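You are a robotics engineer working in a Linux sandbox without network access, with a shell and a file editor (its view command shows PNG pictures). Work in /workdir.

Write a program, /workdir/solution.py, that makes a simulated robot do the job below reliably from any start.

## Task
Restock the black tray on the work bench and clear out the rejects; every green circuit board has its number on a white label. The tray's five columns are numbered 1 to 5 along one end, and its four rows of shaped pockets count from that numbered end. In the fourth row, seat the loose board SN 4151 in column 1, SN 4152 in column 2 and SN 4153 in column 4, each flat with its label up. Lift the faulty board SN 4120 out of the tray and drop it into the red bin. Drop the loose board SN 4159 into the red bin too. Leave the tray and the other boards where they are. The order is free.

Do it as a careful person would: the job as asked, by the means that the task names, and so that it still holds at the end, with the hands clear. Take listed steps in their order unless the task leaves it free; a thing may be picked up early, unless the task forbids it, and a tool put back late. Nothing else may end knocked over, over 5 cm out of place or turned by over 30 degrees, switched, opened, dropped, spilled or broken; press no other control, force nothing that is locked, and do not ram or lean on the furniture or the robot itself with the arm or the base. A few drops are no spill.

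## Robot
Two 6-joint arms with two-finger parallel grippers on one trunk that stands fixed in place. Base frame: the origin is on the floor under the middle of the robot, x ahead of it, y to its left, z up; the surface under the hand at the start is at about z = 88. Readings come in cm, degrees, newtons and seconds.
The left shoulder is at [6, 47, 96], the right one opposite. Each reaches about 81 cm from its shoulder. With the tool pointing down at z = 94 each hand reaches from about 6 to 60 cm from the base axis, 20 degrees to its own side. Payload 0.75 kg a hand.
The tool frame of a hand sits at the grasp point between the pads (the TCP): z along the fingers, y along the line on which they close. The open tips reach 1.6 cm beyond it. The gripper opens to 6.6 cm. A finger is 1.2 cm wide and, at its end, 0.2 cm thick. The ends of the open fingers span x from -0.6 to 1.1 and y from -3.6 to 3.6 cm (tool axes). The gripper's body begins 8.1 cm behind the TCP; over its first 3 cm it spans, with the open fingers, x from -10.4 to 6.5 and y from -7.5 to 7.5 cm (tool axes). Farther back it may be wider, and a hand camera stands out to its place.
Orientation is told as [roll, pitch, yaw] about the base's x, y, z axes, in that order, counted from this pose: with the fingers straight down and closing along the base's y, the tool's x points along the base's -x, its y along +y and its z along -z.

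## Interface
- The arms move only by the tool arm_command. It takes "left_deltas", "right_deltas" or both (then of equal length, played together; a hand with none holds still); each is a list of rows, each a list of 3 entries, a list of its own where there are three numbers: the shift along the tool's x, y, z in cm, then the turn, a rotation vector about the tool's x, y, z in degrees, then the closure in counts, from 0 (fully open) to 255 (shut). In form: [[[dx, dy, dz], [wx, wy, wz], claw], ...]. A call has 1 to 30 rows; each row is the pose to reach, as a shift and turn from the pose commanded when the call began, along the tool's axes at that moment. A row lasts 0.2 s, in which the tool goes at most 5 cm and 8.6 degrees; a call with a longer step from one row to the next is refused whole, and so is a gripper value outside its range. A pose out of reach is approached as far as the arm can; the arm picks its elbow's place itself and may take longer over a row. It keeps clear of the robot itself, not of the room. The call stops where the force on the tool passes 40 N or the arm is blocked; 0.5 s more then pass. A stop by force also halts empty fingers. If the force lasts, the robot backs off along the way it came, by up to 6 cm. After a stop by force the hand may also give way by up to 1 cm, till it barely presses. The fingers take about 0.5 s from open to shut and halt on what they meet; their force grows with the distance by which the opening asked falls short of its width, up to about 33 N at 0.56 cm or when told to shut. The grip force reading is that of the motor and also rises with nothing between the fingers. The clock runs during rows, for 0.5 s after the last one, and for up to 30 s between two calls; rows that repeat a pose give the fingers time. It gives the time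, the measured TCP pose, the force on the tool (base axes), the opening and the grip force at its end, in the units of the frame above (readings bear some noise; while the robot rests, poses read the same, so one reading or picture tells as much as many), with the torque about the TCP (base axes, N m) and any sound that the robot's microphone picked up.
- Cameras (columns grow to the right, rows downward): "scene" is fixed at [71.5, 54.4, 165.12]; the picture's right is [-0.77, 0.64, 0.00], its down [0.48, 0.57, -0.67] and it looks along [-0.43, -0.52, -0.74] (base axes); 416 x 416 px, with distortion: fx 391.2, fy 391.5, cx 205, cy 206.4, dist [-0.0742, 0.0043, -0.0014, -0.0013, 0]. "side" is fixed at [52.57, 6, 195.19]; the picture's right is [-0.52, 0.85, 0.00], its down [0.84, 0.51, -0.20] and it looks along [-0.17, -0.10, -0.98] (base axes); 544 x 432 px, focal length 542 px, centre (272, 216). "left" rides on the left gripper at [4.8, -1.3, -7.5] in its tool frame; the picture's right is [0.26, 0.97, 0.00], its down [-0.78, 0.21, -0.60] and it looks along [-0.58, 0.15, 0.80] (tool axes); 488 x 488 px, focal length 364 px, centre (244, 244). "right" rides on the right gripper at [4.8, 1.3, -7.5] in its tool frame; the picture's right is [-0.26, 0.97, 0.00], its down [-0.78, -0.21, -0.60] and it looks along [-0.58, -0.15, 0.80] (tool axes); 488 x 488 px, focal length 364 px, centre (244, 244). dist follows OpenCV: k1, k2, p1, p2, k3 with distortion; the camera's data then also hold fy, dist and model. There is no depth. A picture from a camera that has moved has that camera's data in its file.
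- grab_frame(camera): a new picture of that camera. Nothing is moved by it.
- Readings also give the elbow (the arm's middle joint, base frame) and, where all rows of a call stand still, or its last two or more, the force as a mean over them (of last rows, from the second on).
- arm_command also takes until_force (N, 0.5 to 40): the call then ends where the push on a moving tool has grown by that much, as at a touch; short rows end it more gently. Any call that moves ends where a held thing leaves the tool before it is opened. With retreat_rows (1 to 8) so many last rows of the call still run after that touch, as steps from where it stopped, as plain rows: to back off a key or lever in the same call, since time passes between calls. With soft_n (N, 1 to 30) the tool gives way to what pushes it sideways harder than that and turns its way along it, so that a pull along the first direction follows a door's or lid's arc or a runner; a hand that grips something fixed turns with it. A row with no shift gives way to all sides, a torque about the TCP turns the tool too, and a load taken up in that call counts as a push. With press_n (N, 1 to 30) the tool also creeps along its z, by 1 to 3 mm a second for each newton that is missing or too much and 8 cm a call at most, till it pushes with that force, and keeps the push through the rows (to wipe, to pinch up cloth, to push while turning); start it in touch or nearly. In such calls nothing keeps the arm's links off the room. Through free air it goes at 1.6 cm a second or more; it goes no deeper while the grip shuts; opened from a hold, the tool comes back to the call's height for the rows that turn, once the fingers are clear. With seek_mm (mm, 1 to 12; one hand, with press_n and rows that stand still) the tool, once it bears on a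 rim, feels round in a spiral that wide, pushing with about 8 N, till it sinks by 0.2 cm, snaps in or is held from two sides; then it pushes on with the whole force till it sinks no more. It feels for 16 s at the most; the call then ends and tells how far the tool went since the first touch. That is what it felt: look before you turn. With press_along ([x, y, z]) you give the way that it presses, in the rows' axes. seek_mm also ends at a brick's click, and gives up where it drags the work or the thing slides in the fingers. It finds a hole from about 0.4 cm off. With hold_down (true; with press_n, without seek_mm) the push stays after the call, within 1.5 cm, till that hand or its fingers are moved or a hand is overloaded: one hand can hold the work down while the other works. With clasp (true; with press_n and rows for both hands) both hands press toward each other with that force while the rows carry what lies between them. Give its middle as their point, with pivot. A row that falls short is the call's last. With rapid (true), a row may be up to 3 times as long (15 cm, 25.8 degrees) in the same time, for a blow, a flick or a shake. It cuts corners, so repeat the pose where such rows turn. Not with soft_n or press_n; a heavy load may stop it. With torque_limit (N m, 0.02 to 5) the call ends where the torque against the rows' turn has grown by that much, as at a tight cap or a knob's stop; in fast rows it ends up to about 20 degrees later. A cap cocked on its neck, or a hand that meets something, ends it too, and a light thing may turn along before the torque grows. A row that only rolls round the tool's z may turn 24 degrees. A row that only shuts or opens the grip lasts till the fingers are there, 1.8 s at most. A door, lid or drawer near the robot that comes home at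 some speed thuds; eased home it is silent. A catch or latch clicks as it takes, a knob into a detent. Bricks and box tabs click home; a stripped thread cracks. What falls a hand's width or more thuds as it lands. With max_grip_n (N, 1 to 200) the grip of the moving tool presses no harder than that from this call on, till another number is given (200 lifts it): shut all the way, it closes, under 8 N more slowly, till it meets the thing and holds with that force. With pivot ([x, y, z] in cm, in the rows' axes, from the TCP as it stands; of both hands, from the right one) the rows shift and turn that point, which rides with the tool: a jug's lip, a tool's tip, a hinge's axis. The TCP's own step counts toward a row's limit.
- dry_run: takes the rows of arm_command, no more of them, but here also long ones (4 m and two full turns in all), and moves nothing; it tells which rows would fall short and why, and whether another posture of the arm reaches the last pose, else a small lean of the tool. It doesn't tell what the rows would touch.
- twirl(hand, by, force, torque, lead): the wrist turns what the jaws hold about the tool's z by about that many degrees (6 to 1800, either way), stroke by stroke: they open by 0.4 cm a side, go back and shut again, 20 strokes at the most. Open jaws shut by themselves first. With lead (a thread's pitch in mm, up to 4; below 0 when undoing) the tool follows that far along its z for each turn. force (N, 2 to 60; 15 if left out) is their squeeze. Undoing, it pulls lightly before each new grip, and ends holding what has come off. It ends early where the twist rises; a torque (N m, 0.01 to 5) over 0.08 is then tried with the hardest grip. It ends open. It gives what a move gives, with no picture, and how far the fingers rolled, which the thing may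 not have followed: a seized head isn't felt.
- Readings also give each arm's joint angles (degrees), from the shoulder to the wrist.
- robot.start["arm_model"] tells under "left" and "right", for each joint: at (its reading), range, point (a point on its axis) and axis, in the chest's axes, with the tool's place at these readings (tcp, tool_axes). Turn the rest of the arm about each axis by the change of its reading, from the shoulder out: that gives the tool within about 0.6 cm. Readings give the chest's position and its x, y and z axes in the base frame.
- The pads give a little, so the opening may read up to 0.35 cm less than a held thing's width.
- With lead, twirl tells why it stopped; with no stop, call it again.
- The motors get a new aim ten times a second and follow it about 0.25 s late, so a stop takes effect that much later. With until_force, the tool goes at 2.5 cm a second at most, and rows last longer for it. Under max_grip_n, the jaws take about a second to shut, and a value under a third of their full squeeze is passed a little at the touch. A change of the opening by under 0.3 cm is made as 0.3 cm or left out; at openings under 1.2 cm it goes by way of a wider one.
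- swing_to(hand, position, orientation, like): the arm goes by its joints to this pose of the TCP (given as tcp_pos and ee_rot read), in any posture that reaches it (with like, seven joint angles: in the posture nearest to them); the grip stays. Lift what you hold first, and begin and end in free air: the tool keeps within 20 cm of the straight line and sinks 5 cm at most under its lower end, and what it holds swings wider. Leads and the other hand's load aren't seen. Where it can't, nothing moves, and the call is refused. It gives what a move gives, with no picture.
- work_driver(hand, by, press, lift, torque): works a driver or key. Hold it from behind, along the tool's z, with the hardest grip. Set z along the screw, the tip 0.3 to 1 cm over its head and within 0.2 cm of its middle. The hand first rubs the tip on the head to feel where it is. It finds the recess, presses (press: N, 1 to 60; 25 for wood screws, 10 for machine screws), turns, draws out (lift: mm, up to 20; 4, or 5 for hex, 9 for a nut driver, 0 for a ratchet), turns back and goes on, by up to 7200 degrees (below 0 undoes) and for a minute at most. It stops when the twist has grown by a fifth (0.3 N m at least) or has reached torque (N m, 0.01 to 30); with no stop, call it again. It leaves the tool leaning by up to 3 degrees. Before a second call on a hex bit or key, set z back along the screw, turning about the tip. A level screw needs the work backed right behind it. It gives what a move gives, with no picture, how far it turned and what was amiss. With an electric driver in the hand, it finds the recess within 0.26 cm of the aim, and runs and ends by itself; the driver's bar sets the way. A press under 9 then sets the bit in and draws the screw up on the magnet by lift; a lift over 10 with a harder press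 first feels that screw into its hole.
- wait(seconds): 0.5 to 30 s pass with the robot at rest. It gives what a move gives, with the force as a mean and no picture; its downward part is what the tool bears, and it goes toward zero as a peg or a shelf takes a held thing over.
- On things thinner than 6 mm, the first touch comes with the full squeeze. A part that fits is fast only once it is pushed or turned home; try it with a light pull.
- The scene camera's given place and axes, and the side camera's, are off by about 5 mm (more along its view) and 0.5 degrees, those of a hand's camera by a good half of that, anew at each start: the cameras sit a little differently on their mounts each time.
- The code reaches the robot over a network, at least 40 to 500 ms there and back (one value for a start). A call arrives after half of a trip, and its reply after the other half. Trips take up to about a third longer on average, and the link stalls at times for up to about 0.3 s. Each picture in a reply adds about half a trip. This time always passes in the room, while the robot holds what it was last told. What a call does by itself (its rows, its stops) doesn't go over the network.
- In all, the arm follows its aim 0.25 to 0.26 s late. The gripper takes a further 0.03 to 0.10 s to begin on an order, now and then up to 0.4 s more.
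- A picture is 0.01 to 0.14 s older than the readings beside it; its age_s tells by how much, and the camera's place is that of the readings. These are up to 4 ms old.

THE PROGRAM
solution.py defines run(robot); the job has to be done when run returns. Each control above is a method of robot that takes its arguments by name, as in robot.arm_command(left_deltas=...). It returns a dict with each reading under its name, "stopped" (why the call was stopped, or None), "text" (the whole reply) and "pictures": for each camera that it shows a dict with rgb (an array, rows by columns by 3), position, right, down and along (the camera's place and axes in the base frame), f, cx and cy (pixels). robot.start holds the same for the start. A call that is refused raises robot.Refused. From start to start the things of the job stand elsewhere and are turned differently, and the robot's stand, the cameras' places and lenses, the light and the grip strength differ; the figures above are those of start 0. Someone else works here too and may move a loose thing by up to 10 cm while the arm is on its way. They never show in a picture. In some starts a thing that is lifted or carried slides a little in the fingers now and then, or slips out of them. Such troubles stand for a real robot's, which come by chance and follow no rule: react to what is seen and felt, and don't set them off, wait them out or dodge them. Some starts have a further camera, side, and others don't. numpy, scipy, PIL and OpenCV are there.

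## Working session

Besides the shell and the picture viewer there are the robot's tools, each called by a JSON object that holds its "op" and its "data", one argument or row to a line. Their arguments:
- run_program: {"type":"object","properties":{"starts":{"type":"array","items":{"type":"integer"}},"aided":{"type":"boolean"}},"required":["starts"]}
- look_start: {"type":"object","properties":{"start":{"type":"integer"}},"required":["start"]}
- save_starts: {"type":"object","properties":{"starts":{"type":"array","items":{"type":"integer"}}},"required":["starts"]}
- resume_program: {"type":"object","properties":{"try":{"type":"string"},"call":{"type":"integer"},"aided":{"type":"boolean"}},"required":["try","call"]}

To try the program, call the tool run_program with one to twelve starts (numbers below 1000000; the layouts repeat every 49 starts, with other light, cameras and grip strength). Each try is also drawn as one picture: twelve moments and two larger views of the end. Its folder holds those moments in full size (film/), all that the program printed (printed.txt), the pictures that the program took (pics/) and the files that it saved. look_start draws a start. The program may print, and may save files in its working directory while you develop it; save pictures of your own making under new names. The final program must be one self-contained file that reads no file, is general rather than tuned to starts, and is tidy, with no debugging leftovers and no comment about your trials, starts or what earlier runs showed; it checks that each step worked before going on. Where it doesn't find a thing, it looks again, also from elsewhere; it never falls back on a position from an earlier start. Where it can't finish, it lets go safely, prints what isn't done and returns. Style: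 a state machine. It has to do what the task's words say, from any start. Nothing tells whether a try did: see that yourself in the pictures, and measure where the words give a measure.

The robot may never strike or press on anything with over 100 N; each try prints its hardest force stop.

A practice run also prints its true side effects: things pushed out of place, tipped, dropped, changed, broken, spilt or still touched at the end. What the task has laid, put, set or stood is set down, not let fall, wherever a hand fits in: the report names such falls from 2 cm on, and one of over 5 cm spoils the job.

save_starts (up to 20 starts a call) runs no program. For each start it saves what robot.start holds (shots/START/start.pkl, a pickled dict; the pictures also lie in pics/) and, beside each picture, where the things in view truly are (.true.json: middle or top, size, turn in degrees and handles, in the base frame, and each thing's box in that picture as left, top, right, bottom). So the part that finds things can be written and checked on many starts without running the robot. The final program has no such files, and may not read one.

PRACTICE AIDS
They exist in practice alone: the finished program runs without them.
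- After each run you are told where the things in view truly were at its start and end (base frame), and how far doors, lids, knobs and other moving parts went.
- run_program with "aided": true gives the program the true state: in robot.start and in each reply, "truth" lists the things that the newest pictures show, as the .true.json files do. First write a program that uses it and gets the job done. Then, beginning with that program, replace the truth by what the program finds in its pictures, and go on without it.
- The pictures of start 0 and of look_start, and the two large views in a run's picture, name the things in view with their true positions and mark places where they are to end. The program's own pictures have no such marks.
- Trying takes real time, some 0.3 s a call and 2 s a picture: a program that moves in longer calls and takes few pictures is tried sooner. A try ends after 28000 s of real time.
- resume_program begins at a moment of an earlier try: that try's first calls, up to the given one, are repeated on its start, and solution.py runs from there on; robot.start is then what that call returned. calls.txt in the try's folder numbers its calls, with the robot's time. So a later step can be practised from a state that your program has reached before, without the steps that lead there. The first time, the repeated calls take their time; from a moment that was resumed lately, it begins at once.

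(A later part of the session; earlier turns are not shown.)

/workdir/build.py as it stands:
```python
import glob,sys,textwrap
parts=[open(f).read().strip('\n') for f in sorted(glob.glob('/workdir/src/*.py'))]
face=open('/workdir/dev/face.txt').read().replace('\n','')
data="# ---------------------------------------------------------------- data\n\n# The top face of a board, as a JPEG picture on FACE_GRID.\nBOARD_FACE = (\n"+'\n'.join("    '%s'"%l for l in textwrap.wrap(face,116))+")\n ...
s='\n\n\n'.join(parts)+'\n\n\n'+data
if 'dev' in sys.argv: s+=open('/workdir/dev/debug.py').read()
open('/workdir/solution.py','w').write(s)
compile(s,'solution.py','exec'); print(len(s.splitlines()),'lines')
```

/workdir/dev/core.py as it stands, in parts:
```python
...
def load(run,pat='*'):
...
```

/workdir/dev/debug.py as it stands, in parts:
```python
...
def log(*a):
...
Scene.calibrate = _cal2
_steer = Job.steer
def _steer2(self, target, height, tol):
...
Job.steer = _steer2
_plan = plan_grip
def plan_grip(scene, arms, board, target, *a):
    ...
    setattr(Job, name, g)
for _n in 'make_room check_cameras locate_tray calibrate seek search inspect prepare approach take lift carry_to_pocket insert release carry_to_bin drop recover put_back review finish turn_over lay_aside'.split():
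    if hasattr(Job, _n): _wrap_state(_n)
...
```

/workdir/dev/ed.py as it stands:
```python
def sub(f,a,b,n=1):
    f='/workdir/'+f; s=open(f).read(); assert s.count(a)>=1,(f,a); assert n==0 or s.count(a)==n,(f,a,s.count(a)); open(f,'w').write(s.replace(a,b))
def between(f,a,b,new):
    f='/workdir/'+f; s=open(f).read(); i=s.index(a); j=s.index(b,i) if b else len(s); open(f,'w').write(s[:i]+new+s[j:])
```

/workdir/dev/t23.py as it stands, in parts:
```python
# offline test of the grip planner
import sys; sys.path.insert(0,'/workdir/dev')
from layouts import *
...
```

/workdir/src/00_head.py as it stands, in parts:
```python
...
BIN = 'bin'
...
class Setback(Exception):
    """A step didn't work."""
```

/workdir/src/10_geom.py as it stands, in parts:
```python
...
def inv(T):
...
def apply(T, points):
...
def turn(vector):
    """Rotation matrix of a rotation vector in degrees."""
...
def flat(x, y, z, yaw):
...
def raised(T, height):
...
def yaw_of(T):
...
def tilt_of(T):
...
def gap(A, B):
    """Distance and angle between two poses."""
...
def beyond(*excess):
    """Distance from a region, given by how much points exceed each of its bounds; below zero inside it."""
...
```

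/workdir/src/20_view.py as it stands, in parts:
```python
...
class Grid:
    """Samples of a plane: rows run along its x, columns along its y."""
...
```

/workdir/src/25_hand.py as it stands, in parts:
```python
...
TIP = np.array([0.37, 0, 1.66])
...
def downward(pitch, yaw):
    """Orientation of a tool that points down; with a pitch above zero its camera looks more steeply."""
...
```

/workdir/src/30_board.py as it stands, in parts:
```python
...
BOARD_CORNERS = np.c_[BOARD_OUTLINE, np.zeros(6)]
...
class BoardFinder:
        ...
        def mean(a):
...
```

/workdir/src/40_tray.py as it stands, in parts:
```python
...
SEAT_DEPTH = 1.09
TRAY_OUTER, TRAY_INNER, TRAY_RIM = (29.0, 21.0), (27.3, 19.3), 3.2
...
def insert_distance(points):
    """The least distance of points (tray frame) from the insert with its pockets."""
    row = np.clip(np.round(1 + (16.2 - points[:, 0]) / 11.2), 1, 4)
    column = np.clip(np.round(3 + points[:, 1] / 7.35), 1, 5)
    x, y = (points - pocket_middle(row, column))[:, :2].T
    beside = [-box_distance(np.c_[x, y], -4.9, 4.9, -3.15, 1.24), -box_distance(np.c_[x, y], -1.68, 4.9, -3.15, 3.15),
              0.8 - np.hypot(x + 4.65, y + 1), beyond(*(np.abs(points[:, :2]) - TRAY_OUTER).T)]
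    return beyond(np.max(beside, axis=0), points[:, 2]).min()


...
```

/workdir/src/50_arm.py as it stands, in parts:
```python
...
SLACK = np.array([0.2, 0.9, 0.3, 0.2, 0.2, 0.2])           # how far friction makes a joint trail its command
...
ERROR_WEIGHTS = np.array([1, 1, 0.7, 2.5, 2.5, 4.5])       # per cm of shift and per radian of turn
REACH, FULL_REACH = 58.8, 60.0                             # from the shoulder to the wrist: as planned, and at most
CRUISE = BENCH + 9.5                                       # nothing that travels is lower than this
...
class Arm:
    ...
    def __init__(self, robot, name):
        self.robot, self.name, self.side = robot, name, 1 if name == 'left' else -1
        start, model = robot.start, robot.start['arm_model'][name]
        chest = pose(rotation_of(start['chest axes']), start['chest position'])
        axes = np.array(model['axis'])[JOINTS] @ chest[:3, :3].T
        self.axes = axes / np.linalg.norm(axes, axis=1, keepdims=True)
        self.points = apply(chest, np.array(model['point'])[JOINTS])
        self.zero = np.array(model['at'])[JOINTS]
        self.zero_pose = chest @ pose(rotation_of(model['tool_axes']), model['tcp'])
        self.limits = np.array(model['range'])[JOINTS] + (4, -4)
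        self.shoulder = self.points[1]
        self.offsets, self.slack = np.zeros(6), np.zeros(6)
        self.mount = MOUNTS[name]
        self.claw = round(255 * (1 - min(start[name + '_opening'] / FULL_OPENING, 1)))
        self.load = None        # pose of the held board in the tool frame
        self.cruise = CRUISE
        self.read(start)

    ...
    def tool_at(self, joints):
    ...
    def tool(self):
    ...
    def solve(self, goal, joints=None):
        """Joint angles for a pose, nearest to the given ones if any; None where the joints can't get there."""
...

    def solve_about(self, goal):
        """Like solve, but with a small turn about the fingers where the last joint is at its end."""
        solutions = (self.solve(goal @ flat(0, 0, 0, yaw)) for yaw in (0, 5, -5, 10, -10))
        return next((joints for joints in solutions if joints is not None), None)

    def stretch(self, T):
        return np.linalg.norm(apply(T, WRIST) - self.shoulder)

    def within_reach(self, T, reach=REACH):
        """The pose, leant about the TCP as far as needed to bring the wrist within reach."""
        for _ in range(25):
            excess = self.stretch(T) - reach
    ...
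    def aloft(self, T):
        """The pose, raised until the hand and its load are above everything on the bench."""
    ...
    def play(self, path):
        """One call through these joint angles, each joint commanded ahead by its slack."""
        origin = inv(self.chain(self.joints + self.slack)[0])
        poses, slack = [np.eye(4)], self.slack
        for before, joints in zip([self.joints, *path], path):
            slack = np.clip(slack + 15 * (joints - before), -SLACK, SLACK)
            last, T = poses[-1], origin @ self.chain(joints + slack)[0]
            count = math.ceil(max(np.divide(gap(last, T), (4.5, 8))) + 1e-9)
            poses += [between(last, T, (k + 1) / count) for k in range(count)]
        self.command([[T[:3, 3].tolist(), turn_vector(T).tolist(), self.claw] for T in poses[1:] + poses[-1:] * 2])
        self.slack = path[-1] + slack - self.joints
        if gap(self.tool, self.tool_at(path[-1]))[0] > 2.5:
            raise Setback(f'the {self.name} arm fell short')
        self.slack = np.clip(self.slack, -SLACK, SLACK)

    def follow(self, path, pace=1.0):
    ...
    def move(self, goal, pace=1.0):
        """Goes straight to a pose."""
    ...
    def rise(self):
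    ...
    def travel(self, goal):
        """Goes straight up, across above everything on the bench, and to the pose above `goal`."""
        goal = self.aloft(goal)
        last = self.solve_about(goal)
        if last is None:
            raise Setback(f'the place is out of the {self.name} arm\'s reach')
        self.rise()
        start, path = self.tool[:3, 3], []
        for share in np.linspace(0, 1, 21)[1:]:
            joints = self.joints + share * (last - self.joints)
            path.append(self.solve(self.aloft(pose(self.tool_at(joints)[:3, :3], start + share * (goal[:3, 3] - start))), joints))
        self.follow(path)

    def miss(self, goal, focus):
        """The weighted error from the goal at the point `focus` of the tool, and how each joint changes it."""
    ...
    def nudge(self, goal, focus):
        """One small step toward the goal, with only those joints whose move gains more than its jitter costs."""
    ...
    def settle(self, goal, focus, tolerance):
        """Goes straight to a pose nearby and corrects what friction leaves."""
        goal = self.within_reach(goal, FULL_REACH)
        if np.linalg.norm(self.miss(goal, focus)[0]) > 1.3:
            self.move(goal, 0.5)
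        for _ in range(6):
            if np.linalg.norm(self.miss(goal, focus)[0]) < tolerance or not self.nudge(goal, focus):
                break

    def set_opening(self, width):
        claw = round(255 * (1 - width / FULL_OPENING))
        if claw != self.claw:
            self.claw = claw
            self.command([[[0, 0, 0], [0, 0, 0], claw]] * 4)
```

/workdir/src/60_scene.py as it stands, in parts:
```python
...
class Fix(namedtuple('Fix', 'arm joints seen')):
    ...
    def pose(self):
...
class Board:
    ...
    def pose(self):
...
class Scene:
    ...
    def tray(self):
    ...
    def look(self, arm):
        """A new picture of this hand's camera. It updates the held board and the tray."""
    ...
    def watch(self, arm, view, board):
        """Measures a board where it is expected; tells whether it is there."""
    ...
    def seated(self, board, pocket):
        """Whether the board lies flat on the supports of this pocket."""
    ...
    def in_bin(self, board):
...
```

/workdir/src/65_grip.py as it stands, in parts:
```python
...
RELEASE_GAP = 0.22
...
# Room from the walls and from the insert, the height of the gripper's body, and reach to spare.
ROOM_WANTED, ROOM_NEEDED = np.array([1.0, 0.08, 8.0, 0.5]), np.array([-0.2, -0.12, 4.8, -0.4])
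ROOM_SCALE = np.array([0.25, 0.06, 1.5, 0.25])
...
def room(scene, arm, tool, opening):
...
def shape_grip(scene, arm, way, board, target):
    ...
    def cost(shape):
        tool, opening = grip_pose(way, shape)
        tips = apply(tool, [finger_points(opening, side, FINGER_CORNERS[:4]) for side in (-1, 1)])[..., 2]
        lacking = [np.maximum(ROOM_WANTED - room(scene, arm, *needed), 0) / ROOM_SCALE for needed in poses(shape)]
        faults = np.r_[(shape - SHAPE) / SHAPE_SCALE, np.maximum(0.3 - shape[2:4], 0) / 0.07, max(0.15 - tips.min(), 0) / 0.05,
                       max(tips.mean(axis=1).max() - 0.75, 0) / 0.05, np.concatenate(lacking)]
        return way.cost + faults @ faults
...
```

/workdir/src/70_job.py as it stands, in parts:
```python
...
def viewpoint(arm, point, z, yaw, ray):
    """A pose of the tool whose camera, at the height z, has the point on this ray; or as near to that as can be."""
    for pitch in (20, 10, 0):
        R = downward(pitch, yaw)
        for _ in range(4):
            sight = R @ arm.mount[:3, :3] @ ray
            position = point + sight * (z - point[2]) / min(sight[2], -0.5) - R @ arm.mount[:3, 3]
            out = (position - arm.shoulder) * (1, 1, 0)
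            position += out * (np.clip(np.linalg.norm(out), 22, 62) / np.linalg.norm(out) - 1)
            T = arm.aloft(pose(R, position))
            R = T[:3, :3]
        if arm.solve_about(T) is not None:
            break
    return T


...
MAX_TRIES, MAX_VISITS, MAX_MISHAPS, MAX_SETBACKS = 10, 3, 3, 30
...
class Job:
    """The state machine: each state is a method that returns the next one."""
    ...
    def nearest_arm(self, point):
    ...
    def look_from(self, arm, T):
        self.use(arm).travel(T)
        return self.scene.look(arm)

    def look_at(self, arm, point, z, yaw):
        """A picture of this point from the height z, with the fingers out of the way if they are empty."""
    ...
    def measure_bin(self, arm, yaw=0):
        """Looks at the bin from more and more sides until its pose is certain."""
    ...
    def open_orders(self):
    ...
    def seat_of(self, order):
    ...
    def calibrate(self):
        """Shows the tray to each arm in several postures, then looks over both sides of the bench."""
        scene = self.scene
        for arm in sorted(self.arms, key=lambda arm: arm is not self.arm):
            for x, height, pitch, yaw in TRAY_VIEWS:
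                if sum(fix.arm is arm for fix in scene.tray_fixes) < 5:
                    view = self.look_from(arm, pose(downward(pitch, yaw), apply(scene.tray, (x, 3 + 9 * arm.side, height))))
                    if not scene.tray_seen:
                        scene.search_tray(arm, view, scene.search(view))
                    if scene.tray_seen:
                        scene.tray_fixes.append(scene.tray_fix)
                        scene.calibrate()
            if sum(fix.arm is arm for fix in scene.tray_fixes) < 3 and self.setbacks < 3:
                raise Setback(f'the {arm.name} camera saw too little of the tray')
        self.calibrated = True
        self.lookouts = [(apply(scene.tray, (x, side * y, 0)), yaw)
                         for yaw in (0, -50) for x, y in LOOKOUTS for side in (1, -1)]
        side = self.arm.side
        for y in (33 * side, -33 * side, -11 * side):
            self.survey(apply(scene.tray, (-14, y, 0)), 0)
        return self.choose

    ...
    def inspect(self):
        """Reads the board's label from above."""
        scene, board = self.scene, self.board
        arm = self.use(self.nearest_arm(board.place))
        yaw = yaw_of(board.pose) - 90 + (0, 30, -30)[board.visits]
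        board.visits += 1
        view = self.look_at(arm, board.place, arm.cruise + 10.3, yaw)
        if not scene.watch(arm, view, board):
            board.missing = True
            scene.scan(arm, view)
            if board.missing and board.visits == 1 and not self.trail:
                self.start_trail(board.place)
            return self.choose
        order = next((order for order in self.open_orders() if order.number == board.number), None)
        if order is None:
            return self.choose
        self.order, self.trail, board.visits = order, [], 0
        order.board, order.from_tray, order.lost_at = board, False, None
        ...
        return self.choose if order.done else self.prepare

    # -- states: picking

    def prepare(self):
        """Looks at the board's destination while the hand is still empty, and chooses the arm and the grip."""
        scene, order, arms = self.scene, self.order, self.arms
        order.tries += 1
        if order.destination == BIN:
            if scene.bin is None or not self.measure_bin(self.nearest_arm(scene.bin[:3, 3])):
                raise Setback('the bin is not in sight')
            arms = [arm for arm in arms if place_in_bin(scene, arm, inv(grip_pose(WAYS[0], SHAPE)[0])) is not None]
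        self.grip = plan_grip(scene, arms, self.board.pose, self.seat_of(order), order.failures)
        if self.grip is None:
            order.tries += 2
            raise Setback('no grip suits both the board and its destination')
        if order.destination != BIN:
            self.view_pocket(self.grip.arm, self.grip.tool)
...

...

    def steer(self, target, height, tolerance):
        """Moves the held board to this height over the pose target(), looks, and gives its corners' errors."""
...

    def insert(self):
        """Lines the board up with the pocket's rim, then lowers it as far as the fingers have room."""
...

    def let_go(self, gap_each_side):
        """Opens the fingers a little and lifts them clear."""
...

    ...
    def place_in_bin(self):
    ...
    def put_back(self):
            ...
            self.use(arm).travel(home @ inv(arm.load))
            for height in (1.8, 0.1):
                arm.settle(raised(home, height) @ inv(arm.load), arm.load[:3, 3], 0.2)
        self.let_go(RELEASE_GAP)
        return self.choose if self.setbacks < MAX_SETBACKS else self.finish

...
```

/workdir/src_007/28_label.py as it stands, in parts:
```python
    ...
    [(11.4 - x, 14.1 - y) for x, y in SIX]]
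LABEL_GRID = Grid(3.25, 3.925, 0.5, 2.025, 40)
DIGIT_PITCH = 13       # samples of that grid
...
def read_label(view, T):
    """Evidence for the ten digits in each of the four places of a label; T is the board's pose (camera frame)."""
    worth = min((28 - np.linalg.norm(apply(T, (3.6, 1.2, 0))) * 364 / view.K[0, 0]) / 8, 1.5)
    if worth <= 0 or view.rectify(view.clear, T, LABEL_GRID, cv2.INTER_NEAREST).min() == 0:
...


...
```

```bash
cd /workdir && cp -r src src_008 && cat > /tmp/e1.py <<'EOF'
import sys; sys.path.insert(0,'/workdir/dev')
from ed import *
A='src/50_arm.py'
sub(A,"REACH, FULL_REACH = 58.8, 60.0 ","REACH, FULL_REACH = 58.0, 58.9 ")
sub(A,"""        self.offsets, self.slack = np.zeros(6), np.zeros(6)
""","""        self.offsets, self.slack = np.zeros(6), np.zeros(6)
        self.strain = np.zeros(6)       # how much more than by their slack the joints have stayed behind
""")
between(A,"    def solve_about(self, goal):","    def stretch(",'''    def solve_about(self, goal):
        """Like solve, but with a small turn about the fingers or less lean where a joint is at its end."""
        axis = np.cross(goal[:3, 2], (0, 0, -1))
        lean = axis * math.degrees(math.asin(np.linalg.norm(axis))) / (np.linalg.norm(axis) + 1e-9)
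        for share, yaw in itertools.product((0, 0.3, 0.6, 1), (0, 5, -5, 10, -10)):
            joints = self.solve(self.aloft(pose(turn(share * lean) @ goal[:3, :3], goal[:3, 3]) @ flat(0, 0, 0, yaw)))
            if joints is not None:
                return joints
        return None

''')
sub(A,"""        self.slack = path[-1] + slack - self.joints
        if gap(self.tool, self.tool_at(path[-1]))[0] > 2.5:
            raise Setback(f'the {self.name} arm fell short')
        self.slack = np.clip(self.slack, -SLACK, SLACK)
""","""        behind = path[-1] + slack - self.joints
        self.slack = np.clip(behind, -SLACK, SLACK)
        self.strain = self.strain + behind - self.slack
        if gap(self.tool, self.tool_at(path[-1]))[0] > 2.5:
            raise Setback(f'the {self.name} arm fell short')
""")
sub(A,"""        goal = self.aloft(goal)
        last = self.solve_about(goal)
""","""        last = self.solve_about(goal)
""")
sub(A,"""        start, path = self.tool[:3, 3], []
""","""        start, end, path = self.tool[:3, 3], self.tool_at(last)[:3, 3], []
""")
sub(A,"start + share * (goal[:3, 3] - start)","start + share * (end - start)")
between(A,"        goal = self.within_reach(goal, FULL_REACH)\n        if np.linalg","    def set_opening",'''        goal, self.strain = self.within_reach(goal, FULL_REACH), np.zeros(6)
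        if np.linalg.norm(self.miss(goal, focus)[0]) > 1.3 or gap(self.tool, goal)[1] > 2.5:
            self.move(goal, 0.5)
        for _ in range(6):
            if np.linalg.norm(self.miss(goal, focus)[0]) < tolerance or not self.nudge(goal, focus):
                break
            if gap(self.tool, self.tool_at(self.joints + self.strain))[0] > 1.2:
                raise Setback(f'something is in the {self.name} hand\\'s way')

''')
T='src/40_tray.py'
sub(T,"""              0.8 - np.hypot(x + 4.65, y + 1), beyond(*(np.abs(points[:, :2]) - TRAY_OUTER).T)]""","""              beyond(*(np.abs(points[:, :2]) - TRAY_OUTER).T)]""")
G='src/65_grip.py'
sub(G,"np.array([1.0, 0.08, 8.0, 0.5]), np.array([-0.2, -0.12, 4.8, -0.4])","np.array([1.0, 0.0, 8.0, 0.3]), np.array([-0.2, -0.2, 4.8, -0.6])")
sub(G,"np.maximum(0.3 - shape[2:4], 0) / 0.07","np.maximum(0.28 - shape[2:4], 0) / 0.06")
EOF
python3 /tmp/e1.py && python3 dev/t23.py; grep -n "steer\|SETBACK\|INSERT\|RELEASE" runs/008_start36/log.txt | head -70
```

```text
 0 | r -90 c 0.0 l  0 t  0 o2.91 a 0.00 r-0.00 w9.0 | r -90 c 0.0 l  0 t  0 o2.91 a 0.00 r-0.00 w1.8 | l -90 c 5.1 l -0 t 12 o2.73 a 0.04 r0.01 w0.7 | l -90 c 5.1 l -0 t 12 o2.73 a 0.03 r0.01 w0.7 | l -90 c 2.1 l  0 t -0 o2.58 a 0.17 r0.00 w3.2 0.4s
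 4 | r -90 c 0.0 l  0 t  0 o2.91 a 0.00 r-0.00 w9.0 | r -90 c 0.0 l  0 t  0 o2.91 a 0.00 r-0.00 w1.3 | l -90 c 1.3 l  5 t  5 o2.96 a 0.01 r0.01 w0.8 | l -90 c 2.2 l -9 t  8 o2.91 a 0.01 r0.01 w0.9 | l -90 c 2.1 l  0 t -0 o2.58 a 0.17 r0.00 w3.2 0.4s
 5 | r -90 c 0.0 l  0 t  0 o2.91 a 0.00 r-0.00 w4.9 | r -90 c 3.2 l-16 t  6 o2.89 a-0.00 r0.03 w0.9 | l -90 c 0.1 l  3 t  1 o2.91 a 0.00 r0.00 w1.0 | l -90 c 7.8 l 13 t 10 o2.65 a 0.05 r0.06 w0.6 | l -90 c 2.1 l  0 t -0 o2.58 a 0.17 r0.00 w3.2 0.5s
 6 | r -90 c 0.0 l  0 t  0 o2.91 a 0.00 r-0.00 w9.0 | r -90 c 0.2 l  6 t -2 o2.93 a 0.01 r-0.01 w1.0 | l -90 c 3.5 l-21 t -2 o2.93 a 0.00 r0.01 w1.4 | l -90 c 0.0 l  0 t  0 o2.91 a 0.00 r-0.00 w2.4 | l -90 c 2.1 l -4 t  0 o2.57 a 0.16 r0.00 w3.0 0.4s
10 | r -90 c 0.0 l  0 t  0 o2.91 a 0.00 r-0.00 w4.4 | r -90 c 0.0 l  0 t  0 o2.91 a 0.00 r-0.00 w1.2 | l  90 c24.4 l 26 t -9 o2.59 a 0.03 r0.11 w0.4 | l -90 c 5.1 l -0 t 12 o2.73 a 0.03 r0.01 w0.7 | l -90 c 2.3 l -7 t -0 o2.60 a 0.18 r0.01 w2.7 1.6s
13 | r -90 c 0.0 l  0 t  0 o2.91 a 0.00 r-0.00 w9.0 | r -90 c 0.0 l  0 t  0 o2.91 a 0.00 r-0.00 w1.2 | l -90 c 3.5 l  6 t  7 o2.97 a-0.04 r0.02 w0.6 | l -90 c 3.5 l -7 t 10 o2.84 a 0.00 r0.03 w0.8 | l -90 c 2.1 l  0 t -0 o2.58 a 0.17 r0.00 w3.2 0.4s
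14 | r -90 c 0.0 l  0 t  0 o2.91 a 0.00 r-0.00 w5.9 | r -90 c 0.0 l  0 t  0 o2.91 a 0.00 r-0.00 w1.2 | l -90 c 0.1 l -5 t -0 o2.91 a-0.01 r-0.00 w2.1 | l -90 c 7.0 l -4 t 12 o2.65 a 0.04 r0.02 w0.6 | l -90 c 2.1 l  0 t -0 o2.58 a 0.17 r0.00 w3.2 0.4s
15 | r -90 c 0.0 l  0 t  0 o2.91 a 0.00 r-0.00 w9.0 | r -90 c 2.9 l  0 t  0 o3.16 a 0.00 r-0.00 w3.5 | l -90 c 5.1 l  0 t 12 o2.72 a 0.02 r0.00 w0.7 | l -90 c 5.1 l -0 t 12 o2.73 a 0.03 r0.01 w0.7 | l -90 c 2.1 l  0 t -0 o2.58 a 0.17 r0.00 w3.2 0.4s
23 | r -90 c 0.0 l  0 t  0 o2.91 a 0.00 r-0.00 w5.9 | r -90 c 0.0 l  0 t  0 o2.91 a 0.00 r-0.00 w1.8 | l -90 c 0.0 l  0 t  0 o2.91 a 0.00 r-0.00 w1.5 | l   0 c 9.2 l  7 t  0 o4.76 a-0.00 r0.00 w1.0 | l -90 c 2.1 l  0 t -0 o2.58 a 0.17 r0.00 w3.2 0.5s
31 | r -90 c 0.0 l  0 t  0 o2.91 a 0.00 r-0.00 w4.8 | r -90 c 0.0 l  0 t  0 o2.91 a 0.00 r-0.00 w1.2 | l -90 c14.3 l-21 t 10 o2.61 a 0.02 r0.10 w0.5 | l -90 c 5.1 l -0 t 12 o2.73 a 0.03 r0.01 w0.7 | l -90 c 2.1 l -0 t  0 o2.58 a 0.17 r0.00 w3.2 1.5s
32 | r -90 c 0.0 l  0 t  0 o2.91 a 0.00 r-0.00 w3.4 | r -90 c 0.0 l  0 t  0 o2.91 a 0.00 r-0.00 w1.9 | l -90 c 2.8 l-20 t -1 o2.95 a-0.01 r-0.00 w2.8 | l -90 c 0.0 l  0 t  0 o2.91 a 0.00 r-0.00 w2.8 | l -90 c 2.1 l -2 t  0 o2.57 a 0.16 r0.00 w3.2 0.4s
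36 | r -90 c 0.0 l  0 t  0 o2.91 a 0.00 r-0.00 w5.5 | r -90 c 0.0 l  0 t  0 o2.91 a 0.00 r-0.00 w1.2 | l -90 c16.1 l 11 t  8 o3.03 a-0.05 r0.03 w0.0 | l   0 c 9.1 l  6 t -0 o4.77 a 0.01 r-0.00 w1.0 | l -90 c 2.1 l  0 t -0 o2.58 a 0.17 r0.00 w3.2 0.9s
23:  16   39.9 SETBACK calibrate the place is out of the left arm's reach
150: 110  256.3 INSERT 4153
154: 113  260.8     steer h3.20 mean [-0.12 -0.08 -0.12] max [0.14 0.1  0.18]
157: 115  263.3     steer h1.80 mean [-0.01  0.01  0.  ] max [0.02 0.05 0.02]
161: 118  267.2     steer h0.70 mean [ 0.07 -0.06 -0.23] max [0.08 0.08 0.34]
164: 120  269.4     steer h-0.05 mean [-0.02 -0.02  0.04] max [0.03 0.04 0.07]
165: 120  269.4 RELEASE 4153
219: 161  379.6 INSERT 4152
222: 163  382.5     steer h3.20 mean [ 0.16 -0.03 -0.4 ] max [0.18 0.05 0.71]
228: 168  389.4     steer h3.20 mean [-0.01 -0.06  0.07] max [0.02 0.08 0.25]
236: 175  399.6     steer h1.80 mean [ 0.05 -0.03  0.06] max [0.07 0.07 0.5 ]
238: 176  399.6     steer h1.80 mean [ 0.05 -0.03  0.06] max [0.08 0.07 0.49]
240: 177  399.6     steer h1.80 mean [ 0.05 -0.02  0.06] max [0.08 0.07 0.48]
242: 178  399.6     steer h1.80 mean [ 0.05 -0.02  0.05] max [0.08 0.07 0.48]
246: 181  405.0     steer h0.70 mean [ 0.04 -0.01  0.08] max [0.08 0.08 0.47]
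248: 182  405.0     steer h0.70 mean [ 0.04 -0.    0.08] max [0.08 0.08 0.48]
249: 182  405.0 SETBACK insert the board does not go into the pocket
260: 189  417.6 INSERT 4152
263: 191  420.6     steer h3.20 mean [ 0.11 -0.02  0.22] max [0.13 0.03 0.24]
269: 196  427.9     steer h1.80 mean [-0.08 -0.03 -0.05] max [0.09 0.05 0.11]
273: 199  431.9     steer h0.70 mean [-0.02 -0.04  0.01] max [0.03 0.05 0.09]
276: 201  434.1     steer h-0.05 mean [-0.01 -0.08 -0.04] max [0.02 0.1  0.16]
277: 201  434.1 RELEASE 4152
318: 231  490.6 SETBACK carry_to_pocket the right arm was stopped: stopped in row 11 (right hand): the held thing left the tool; the commanded pose is now the measured one
361: 261  536.2 INSERT 4151
365: 264  540.7     steer h3.20 mean [0.07 0.   0.13] max [0.07 0.01 0.17]
373: 271  550.4     steer h1.80 mean [-0.01  0.07  0.03] max [0.02 0.09 0.21]
376: 273  553.0     steer h0.70 mean [0.07 0.01 0.22] max [0.09 0.05 0.34]
379: 275  555.3     steer h-0.05 mean [0.12 0.02 0.07] max [0.14 0.04 0.1 ]
380: 275  555.3 RELEASE 4151
```

```bash
cd /workdir && cat > /tmp/e2.py <<'EOF'
import sys; sys.path.insert(0,'/workdir/dev')
from ed import *
J='src/70_job.py'
between(J,"    def steer(self, target","    def let_go(",'''    def load_errors(self, target):
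        """How far the held board's corners are from those of a board at this pose, along its axes."""
        return apply(inv(target) @ self.arm.tool @ self.arm.load, BOARD_CORNERS) - BOARD_CORNERS

    def aim(self, height):
        """The pose for the held board at this height over its seat; it leaves the outer finger a little more room."""
        return self.seat_of(self.order) @ flat(0.08, 0, height, 0)

    def line_up(self):
        """Brings the board level and in line with the pocket's rim, just above it."""
        arm = self.arm
        for height, sideways, upright, tolerance in ((3.2, 0.5, 0.6, 0.3), (1.75, 0.1, 0.35, 0.08)):
            for attempt in range(6):
                arm.settle(self.aim(height) @ inv(arm.load), arm.load[:3, 3], tolerance)
                self.scene.look(arm)
                errors = np.abs(self.load_errors(self.aim(height)))
                if errors[:, :2].max() < sideways + 0.02 * attempt and errors[:, 2].max() < upright + 0.05 * attempt:
                    break
            else:
                raise Setback('the board does not line up with the pocket')
        return self.insert

    def insert(self):
        """Lowers the board into the pocket, as far as the fingers have room."""
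        scene, arm, opening = self.scene, self.arm, self.grip.way.width + 2 * RELEASE_GAP
        for lowest in np.arange(0, 0.95, 0.1):
            if np.all(room(scene, arm, self.aim(lowest) @ inv(arm.load), opening) > ROOM_NEEDED - (0, 0, 1, 1)):
                break
        else:
            self.mishaps = MAX_MISHAPS
            raise Setback('the board is held in a way that does not suit the pocket')
        errors = self.load_errors(self.aim(0))
        for height in (max(0.55, lowest), lowest, lowest):
            if errors[:, 2].min() > height + 0.25:
                shift = np.r_[errors[:, :2].mean(axis=0), errors[:, 2].min() - height]
                arm.settle(pose(None, -scene.tray[:3, :3] @ shift) @ arm.tool, arm.load[:3, 3], 0.2)
                scene.look(arm)
                errors = self.load_errors(self.aim(0))
                if np.abs(errors[:, :2]).max() > 0.5 or errors[:, 2].max() > max(height + 0.3, SEAT_DEPTH):
                    raise Setback('the board does not go into the pocket')
        return self.release

''')
sub(J,"""        scene.look(arm)
        return self.insert
""","""        scene.look(arm)
        return self.line_up
""")
sub(J,"""            for height in (1.8, 0.1):
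                arm.settle(raised(home, height) @ inv(arm.load), arm.load[:3, 3], 0.2)
""","""            arm.settle(raised(home, 1.8) @ inv(arm.load), arm.load[:3, 3], 0.2)
            arm.move(raised(arm.tool, -1.6), 0.3)
""")
between(J,"        order = next((order for order in self.open_orders() if order.number == board.number), None)","    # -- states: picking",'''        return self.peer if board.number is None else self.assign

    def peer(self):
        """Reads a label from close by, with the fingers nearly shut and beside it."""
        scene, arm, board = self.scene, self.arm, self.board
        for yaw in sorted(range(-180, 180, 30), key=abs):
            R = downward(0, yaw_of(board.pose) + 180 + yaw)
            T = arm.within_reach(pose(R, apply(board.pose, LABEL) + (0, 0, 3.5) - R @ (TIP + (2.8, 0, 0))))
            if tilt_of(board.pose) < 25 and np.all(room(scene, arm, T, 1.5)[:3] > (1.5, 1.5, 8)) and arm.solve(T) is not None:
                arm.set_opening(1.5)
                if scene.watch(arm, self.look_from(arm, T), board):
                    arm.move(T, 0.6)
                    scene.watch(arm, scene.look(arm), board)
                    arm.rise()
                break
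        return self.assign

    def assign(self):
        """Takes up the order that this board belongs to, if there is one."""
        scene, board = self.scene, self.board
        order = next((order for order in self.open_orders() if order.number == board.number), None)
        if order is None:
            return self.choose
        self.order, self.trail, board.visits = order, [], 0
        order.board, order.from_tray, order.lost_at = board, False, None
        scene.boards = [other for other in scene.boards if other.number != order.number] + [board]
        order.done = scene.in_bin(board) if order.destination == BIN else scene.seated(board, order.destination)
        return self.choose if order.done else self.prepare

''')
sub('src/28_label.py',"LABEL_GRID = Grid(","LABEL = (3.6, 1.2, 0)\nLABEL_GRID = Grid(")
sub('src/28_label.py',"apply(T, (3.6, 1.2, 0))","apply(T, LABEL)")
between(J,"        scene, order, arms = self.scene, self.order, self.arms\n","        if self.grip is None:",'''        scene, order, arms = self.scene, self.order, self.arms
        order.tries += 1
        if order.destination == BIN:
            if scene.bin is None or not self.measure_bin(self.nearest_arm(scene.bin[:3, 3])):
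                raise Setback('the bin is not in sight')
            arms = sorted(arms, key=lambda arm: arm is not self.arm)
            grips = (plan_grip(scene, [arm], self.board.pose, None, order.failures) for arm in arms)
            self.grip = next((grip for grip in grips if grip and place_in_bin(scene, grip.arm, inv(grip.tool)) is not None), None)
        else:
            self.grip = plan_grip(scene, arms, self.board.pose, self.seat_of(order), order.failures)
''')
sub(J,"""                if sum(fix.arm is arm for fix in scene.tray_fixes) < 5:
                    view = self.look_from(arm, pose(downward(pitch, yaw), apply(scene.tray, (x, 3 + 9 * arm.side, height))))
""","""                T = pose(downward(pitch, yaw), apply(scene.tray, (x, 3 + 9 * arm.side, height)))
                if sum(fix.arm is arm for fix in scene.tray_fixes) < 5 and arm.solve_about(T) is not None:
                    view = self.look_from(arm, T)
""")
sub(J,"""        if arm.solve_about(T) is not None:
            break
""","""        if arm.solve(T) is not None:
            break
""")
D='dev/debug.py'
between(D,"_steer = Job.steer","_plan = plan_grip",'''_le = Job.load_errors
def _le2(self, target):
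    e = _le(self, target)
    log('    errors h%.2f' % (inv(self.seat_of(self.order)) @ target)[2, 3], 'mean', e[[0, 1, 2]].mean(0), 'max', np.abs(e).max(0), 'zmin %.2f' % e[:, 2].min())
    return e
Job.load_errors = _le2
''')
sub(D,"inspect prepare","inspect peer line_up prepare")
EOF
python3 /tmp/e2.py && python3 build.py dev; sed -n 1,40p runs/008_start36/log.txt | cut -c1-200
```

```text
1864 lines
   0    0.0 MAKE_ROOM 
   1    4.5       play n17 [-38.34 -19.96  30.59   0.08 -11.09 -38.25] err [-0.69 -0.03  0.05  0.71  0.21 -0.65] s0 [0. 0. 0. 0. 0. 0.] xyz [-0.08  0.09 -0.01]
   2    6.5       play n4 [ -0.    -8.04  14.3   -0.   -11.1   -0.01] err [-0.03  0.34  0.42  0.03 -0.03 -0.09] s0 [0. 0. 0. 0. 0. 0.] xyz [ 0.04  0.04 -0.49]
   3   10.6       play n14 [-17.54 -31.35  44.98  -0.27 -11.92 -17.56] err [-0.79 -0.71  0.56  0.55 -0.37 -0.74] s0 [ 0.02 -0.9  -0.12 -0.08 -0.17 -0.11] xyz [ 0.04 -0.34  0.13]
   4   14.6       play n14 [-32.4  -12.02  13.28  -0.36   0.97 -32.38] err [-1.53 -0.96  0.56  1.41 -0.32 -1.12] s0 [ 0.2  -0.19 -0.26 -0.2   0.17  0.2 ] xyz [-0.24 -0.26  0.16]
   4   14.6 CHECK_CAMERAS 
   5   16.2       play n2 [ 0.69  0.03 -0.05 -0.71 -0.21  0.65] err [-0.55 -0.21  0.19  0.64 -0.14 -0.45] s0 [ 0.2  -0.87  0.25 -0.2  -0.2   0.2 ] xyz [-0.05  0.04  0.  ]
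   6   16.2     mount 1 (array([-0.11, -0.17,  0.06]), array([-0.06,  0.01, -0.35]))
   6   16.2   p1 l tcp[ 31.95  42.04 111.  ] op6.60 
   7   18.2       play n2 [ 1.53  0.96 -0.56 -1.41  0.32  1.12] err [-0.06 -0.45  0.33  0.09  0.26 -0.22] s0 [ 0.2   0.06 -0.26 -0.2   0.2   0.2 ] xyz [-0.29 -0.05  0.04]
   8   18.2     mount 1 (array([ 0.01,  0.06, -0.06]), array([-0.1 , -0.01,  0.02]))
   8   18.2   p2 r tcp[ 31.71 -42.05 111.04] op6.60 
   8   18.2 LOCATE_TRAY 
   9   24.7       play n24 [ 40.6   41.09 -59.39   9.22  15.51  45.44] err [ 0.48  0.85  0.2  -1.15 -0.07 -0.24] s0 [ 0.2  -0.14 -0.3  -0.2  -0.06  0.2 ] xyz [ 0.16 -0.23 -0.82]
  10   24.7   p3 l tcp[ 32.16   9.77 114.18] op6.60 
  10   24.7 CALIBRATE 
  11   30.2       play n9 [-11.02  -3.92  24.93  11.05   1.61  -9.87] err [ 0.18  0.81 -0.07  0.14 -0.23 -0.03] s0 [-0.2   0.05 -0.3   0.2   0.2   0.2 ] xyz [ 0.06 -0.28 -0.54]
  12   30.2   p4 l tcp[ 31.72  16.89 106.41] op6.60 tray d[ 0.49 -0.24  0.2 ] 0.40 sd[0.02 0.01 0.05] 
  13   35.0       play n15 [  7.9   -1.52   1.99 -18.75  -4.34 -41.38] err [0.2  0.1  0.1  0.04 0.19 0.28] s0 [-0.2  -0.9   0.3   0.06  0.2  -0.17] xyz [-0.17 -0.04 -0.09]
  14   35.0   p5 l tcp[ 32.72  16.11 104.41] op6.60 tray d[-0.04 -0.09 -0.07] 0.44 sd[0.02 0.01 0.04] 
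  15   39.9       play n16 [  1.17 -12.31  20.06  -0.6  -23.41 -43.25] err [ 0.41 -0.37  0.16 -0.16  0.07  0.35] s0 [ 0.  -0.9  0.2 -0.2 -0.2 -0.2] xyz [-0.26 -0.05  0.17]
  16   39.9   p6 l tcp[ 31.55  16.34 102.62] op6.60 tray d[-0.04 -0.01  0.04] 0.32 sd[0.02 0.02 0.04] 
  16   39.9 SETBACK calibrate the place is out of the left arm's reach
  16   39.9 RECOVER 
  17   42.8       play n6 [-0.   -0.16 -5.53  0.    5.68 -0.04] err [-0.04 -0.16  0.28 -0.02 -0.19 -0.56] s0 [-0.2  -0.53  0.14 -0.04 -0.2  -0.2 ] xyz [-0.01  0.06 -0.04]
  17   42.8 LOCATE_TRAY 
  18   47.0       play n15 [  0.22   5.59 -16.37   5.     9.43  46.95] err [ 0.42 -0.18 -0.02  0.17  0.15 -0.15] s0 [-0.16 -0.59 -0.3  -0.    0.2   0.2 ] xyz [-0.35 -0.16  0.14]
  19   51.3       play n15 [  0.08  10.93 -25.83   5.12  13.5   49.91] err [ 0.36  0.38 -0.74 -0.    0.42 -0.11] s0 [-0.2   0.9  -0.28  0.03  0.05  0.2 ] xyz [-0.19 -0.2   0.05]
  20   51.3   p7 l tcp[ 31.81   9.8  115.05] op6.60 tray d[ 0.07 -0.03 -0.04] 0.39 sd[0.02 0.01 0.03] 
  20   51.3 CALIBRATE 
  21   55.2       play n2 [-0.02 -0.43  0.72 -0.   -0.62 -0.07] err [ 0.11  0.42 -0.84  0.    0.61  0.07] s0 [-0.16  0.52  0.3   0.2  -0.2   0.2 ] xyz [-0.05 -0.05  0.06]
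  22   58.2       play n9 [-11.24  -0.22  21.78   9.99   2.14  -9.88] err [-0.1  -0.18  0.61  0.   -0.54 -0.32] s0 [-0.2  -0.9   0.3   0.15 -0.2  -0.2 ] xyz [ 0.03  0.03 -0.17]
  23   58.2   p8 l tcp[ 32.87  16.46 106.34] op6.60 tray d[-0.    0.02  0.01] 0.12 sd[0.02 0.01 0.05] 
  24   63.1       play n16 [  8.23  -3.71   6.09 -18.98  -8.02 -42.09] err [ 0.03  0.1   0.27  0.2   0.07 -0.11] s0 [-0.1   0.9  -0.3   0.2   0.2   0.12] xyz [-0.13  0.01 -0.18]
  25   63.1   p9 l tcp[ 32.68  16.47 104.35] op6.60 tray d[-0.04  0.02 -0.  ] 0.22 sd[0.02 0.01 0.04] 
  25   63.1     cal [ 0.    0.34  0.08 -0.82 -2.37 -1.97] [ 0.  0.  0. -0.  0.  0.] 88.09 rms 0.32 [50.85  4.62 92.44] rpy[0.1 0.1 0.3] [array([-0.11, -0.17,  0.06]), array([ 0.01,  0.06, -0.06])]
  26   68.6       play n19 [-37.42 -37.24  31.31  -1.09  -9.46   7.53] err [-0.79 -0.05 -0.45  0.38  0.13 -1.03] s0 [ 0.17 -0.9   0.03 -0.2  -0.2  -0.09] xyz [0.1  0.22 0.26]
  27   72.8       play n15 [ 25.69  16.36 -11.42  13.28  -7.85  29.16] err [ 0.57  0.25  0.39 -0.4   0.18  0.14] s0 [ 0.2   0.9  -0.3  -0.2  -0.06  0.2 ] xyz [-0.27  0.08 -0.4 ]
  28   77.0       play n15 [ 12.47  37.18 -48.56  14.55  10.14  20.48] err [ 0.18  1.01 -1.31 -0.13  0.3   0.62] s0 [-0.2   0.65 -0.3   0.2  -0.2   0.06] xyz [ 0.1   0.29 -0.27]
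  29   77.0   p10 r tcp[ 33.01  -1.21 106.2 ] op6.60 tray d[-0.81 -0.89  0.38] 1.51 sd[0.02 0.01 0.03] 
```

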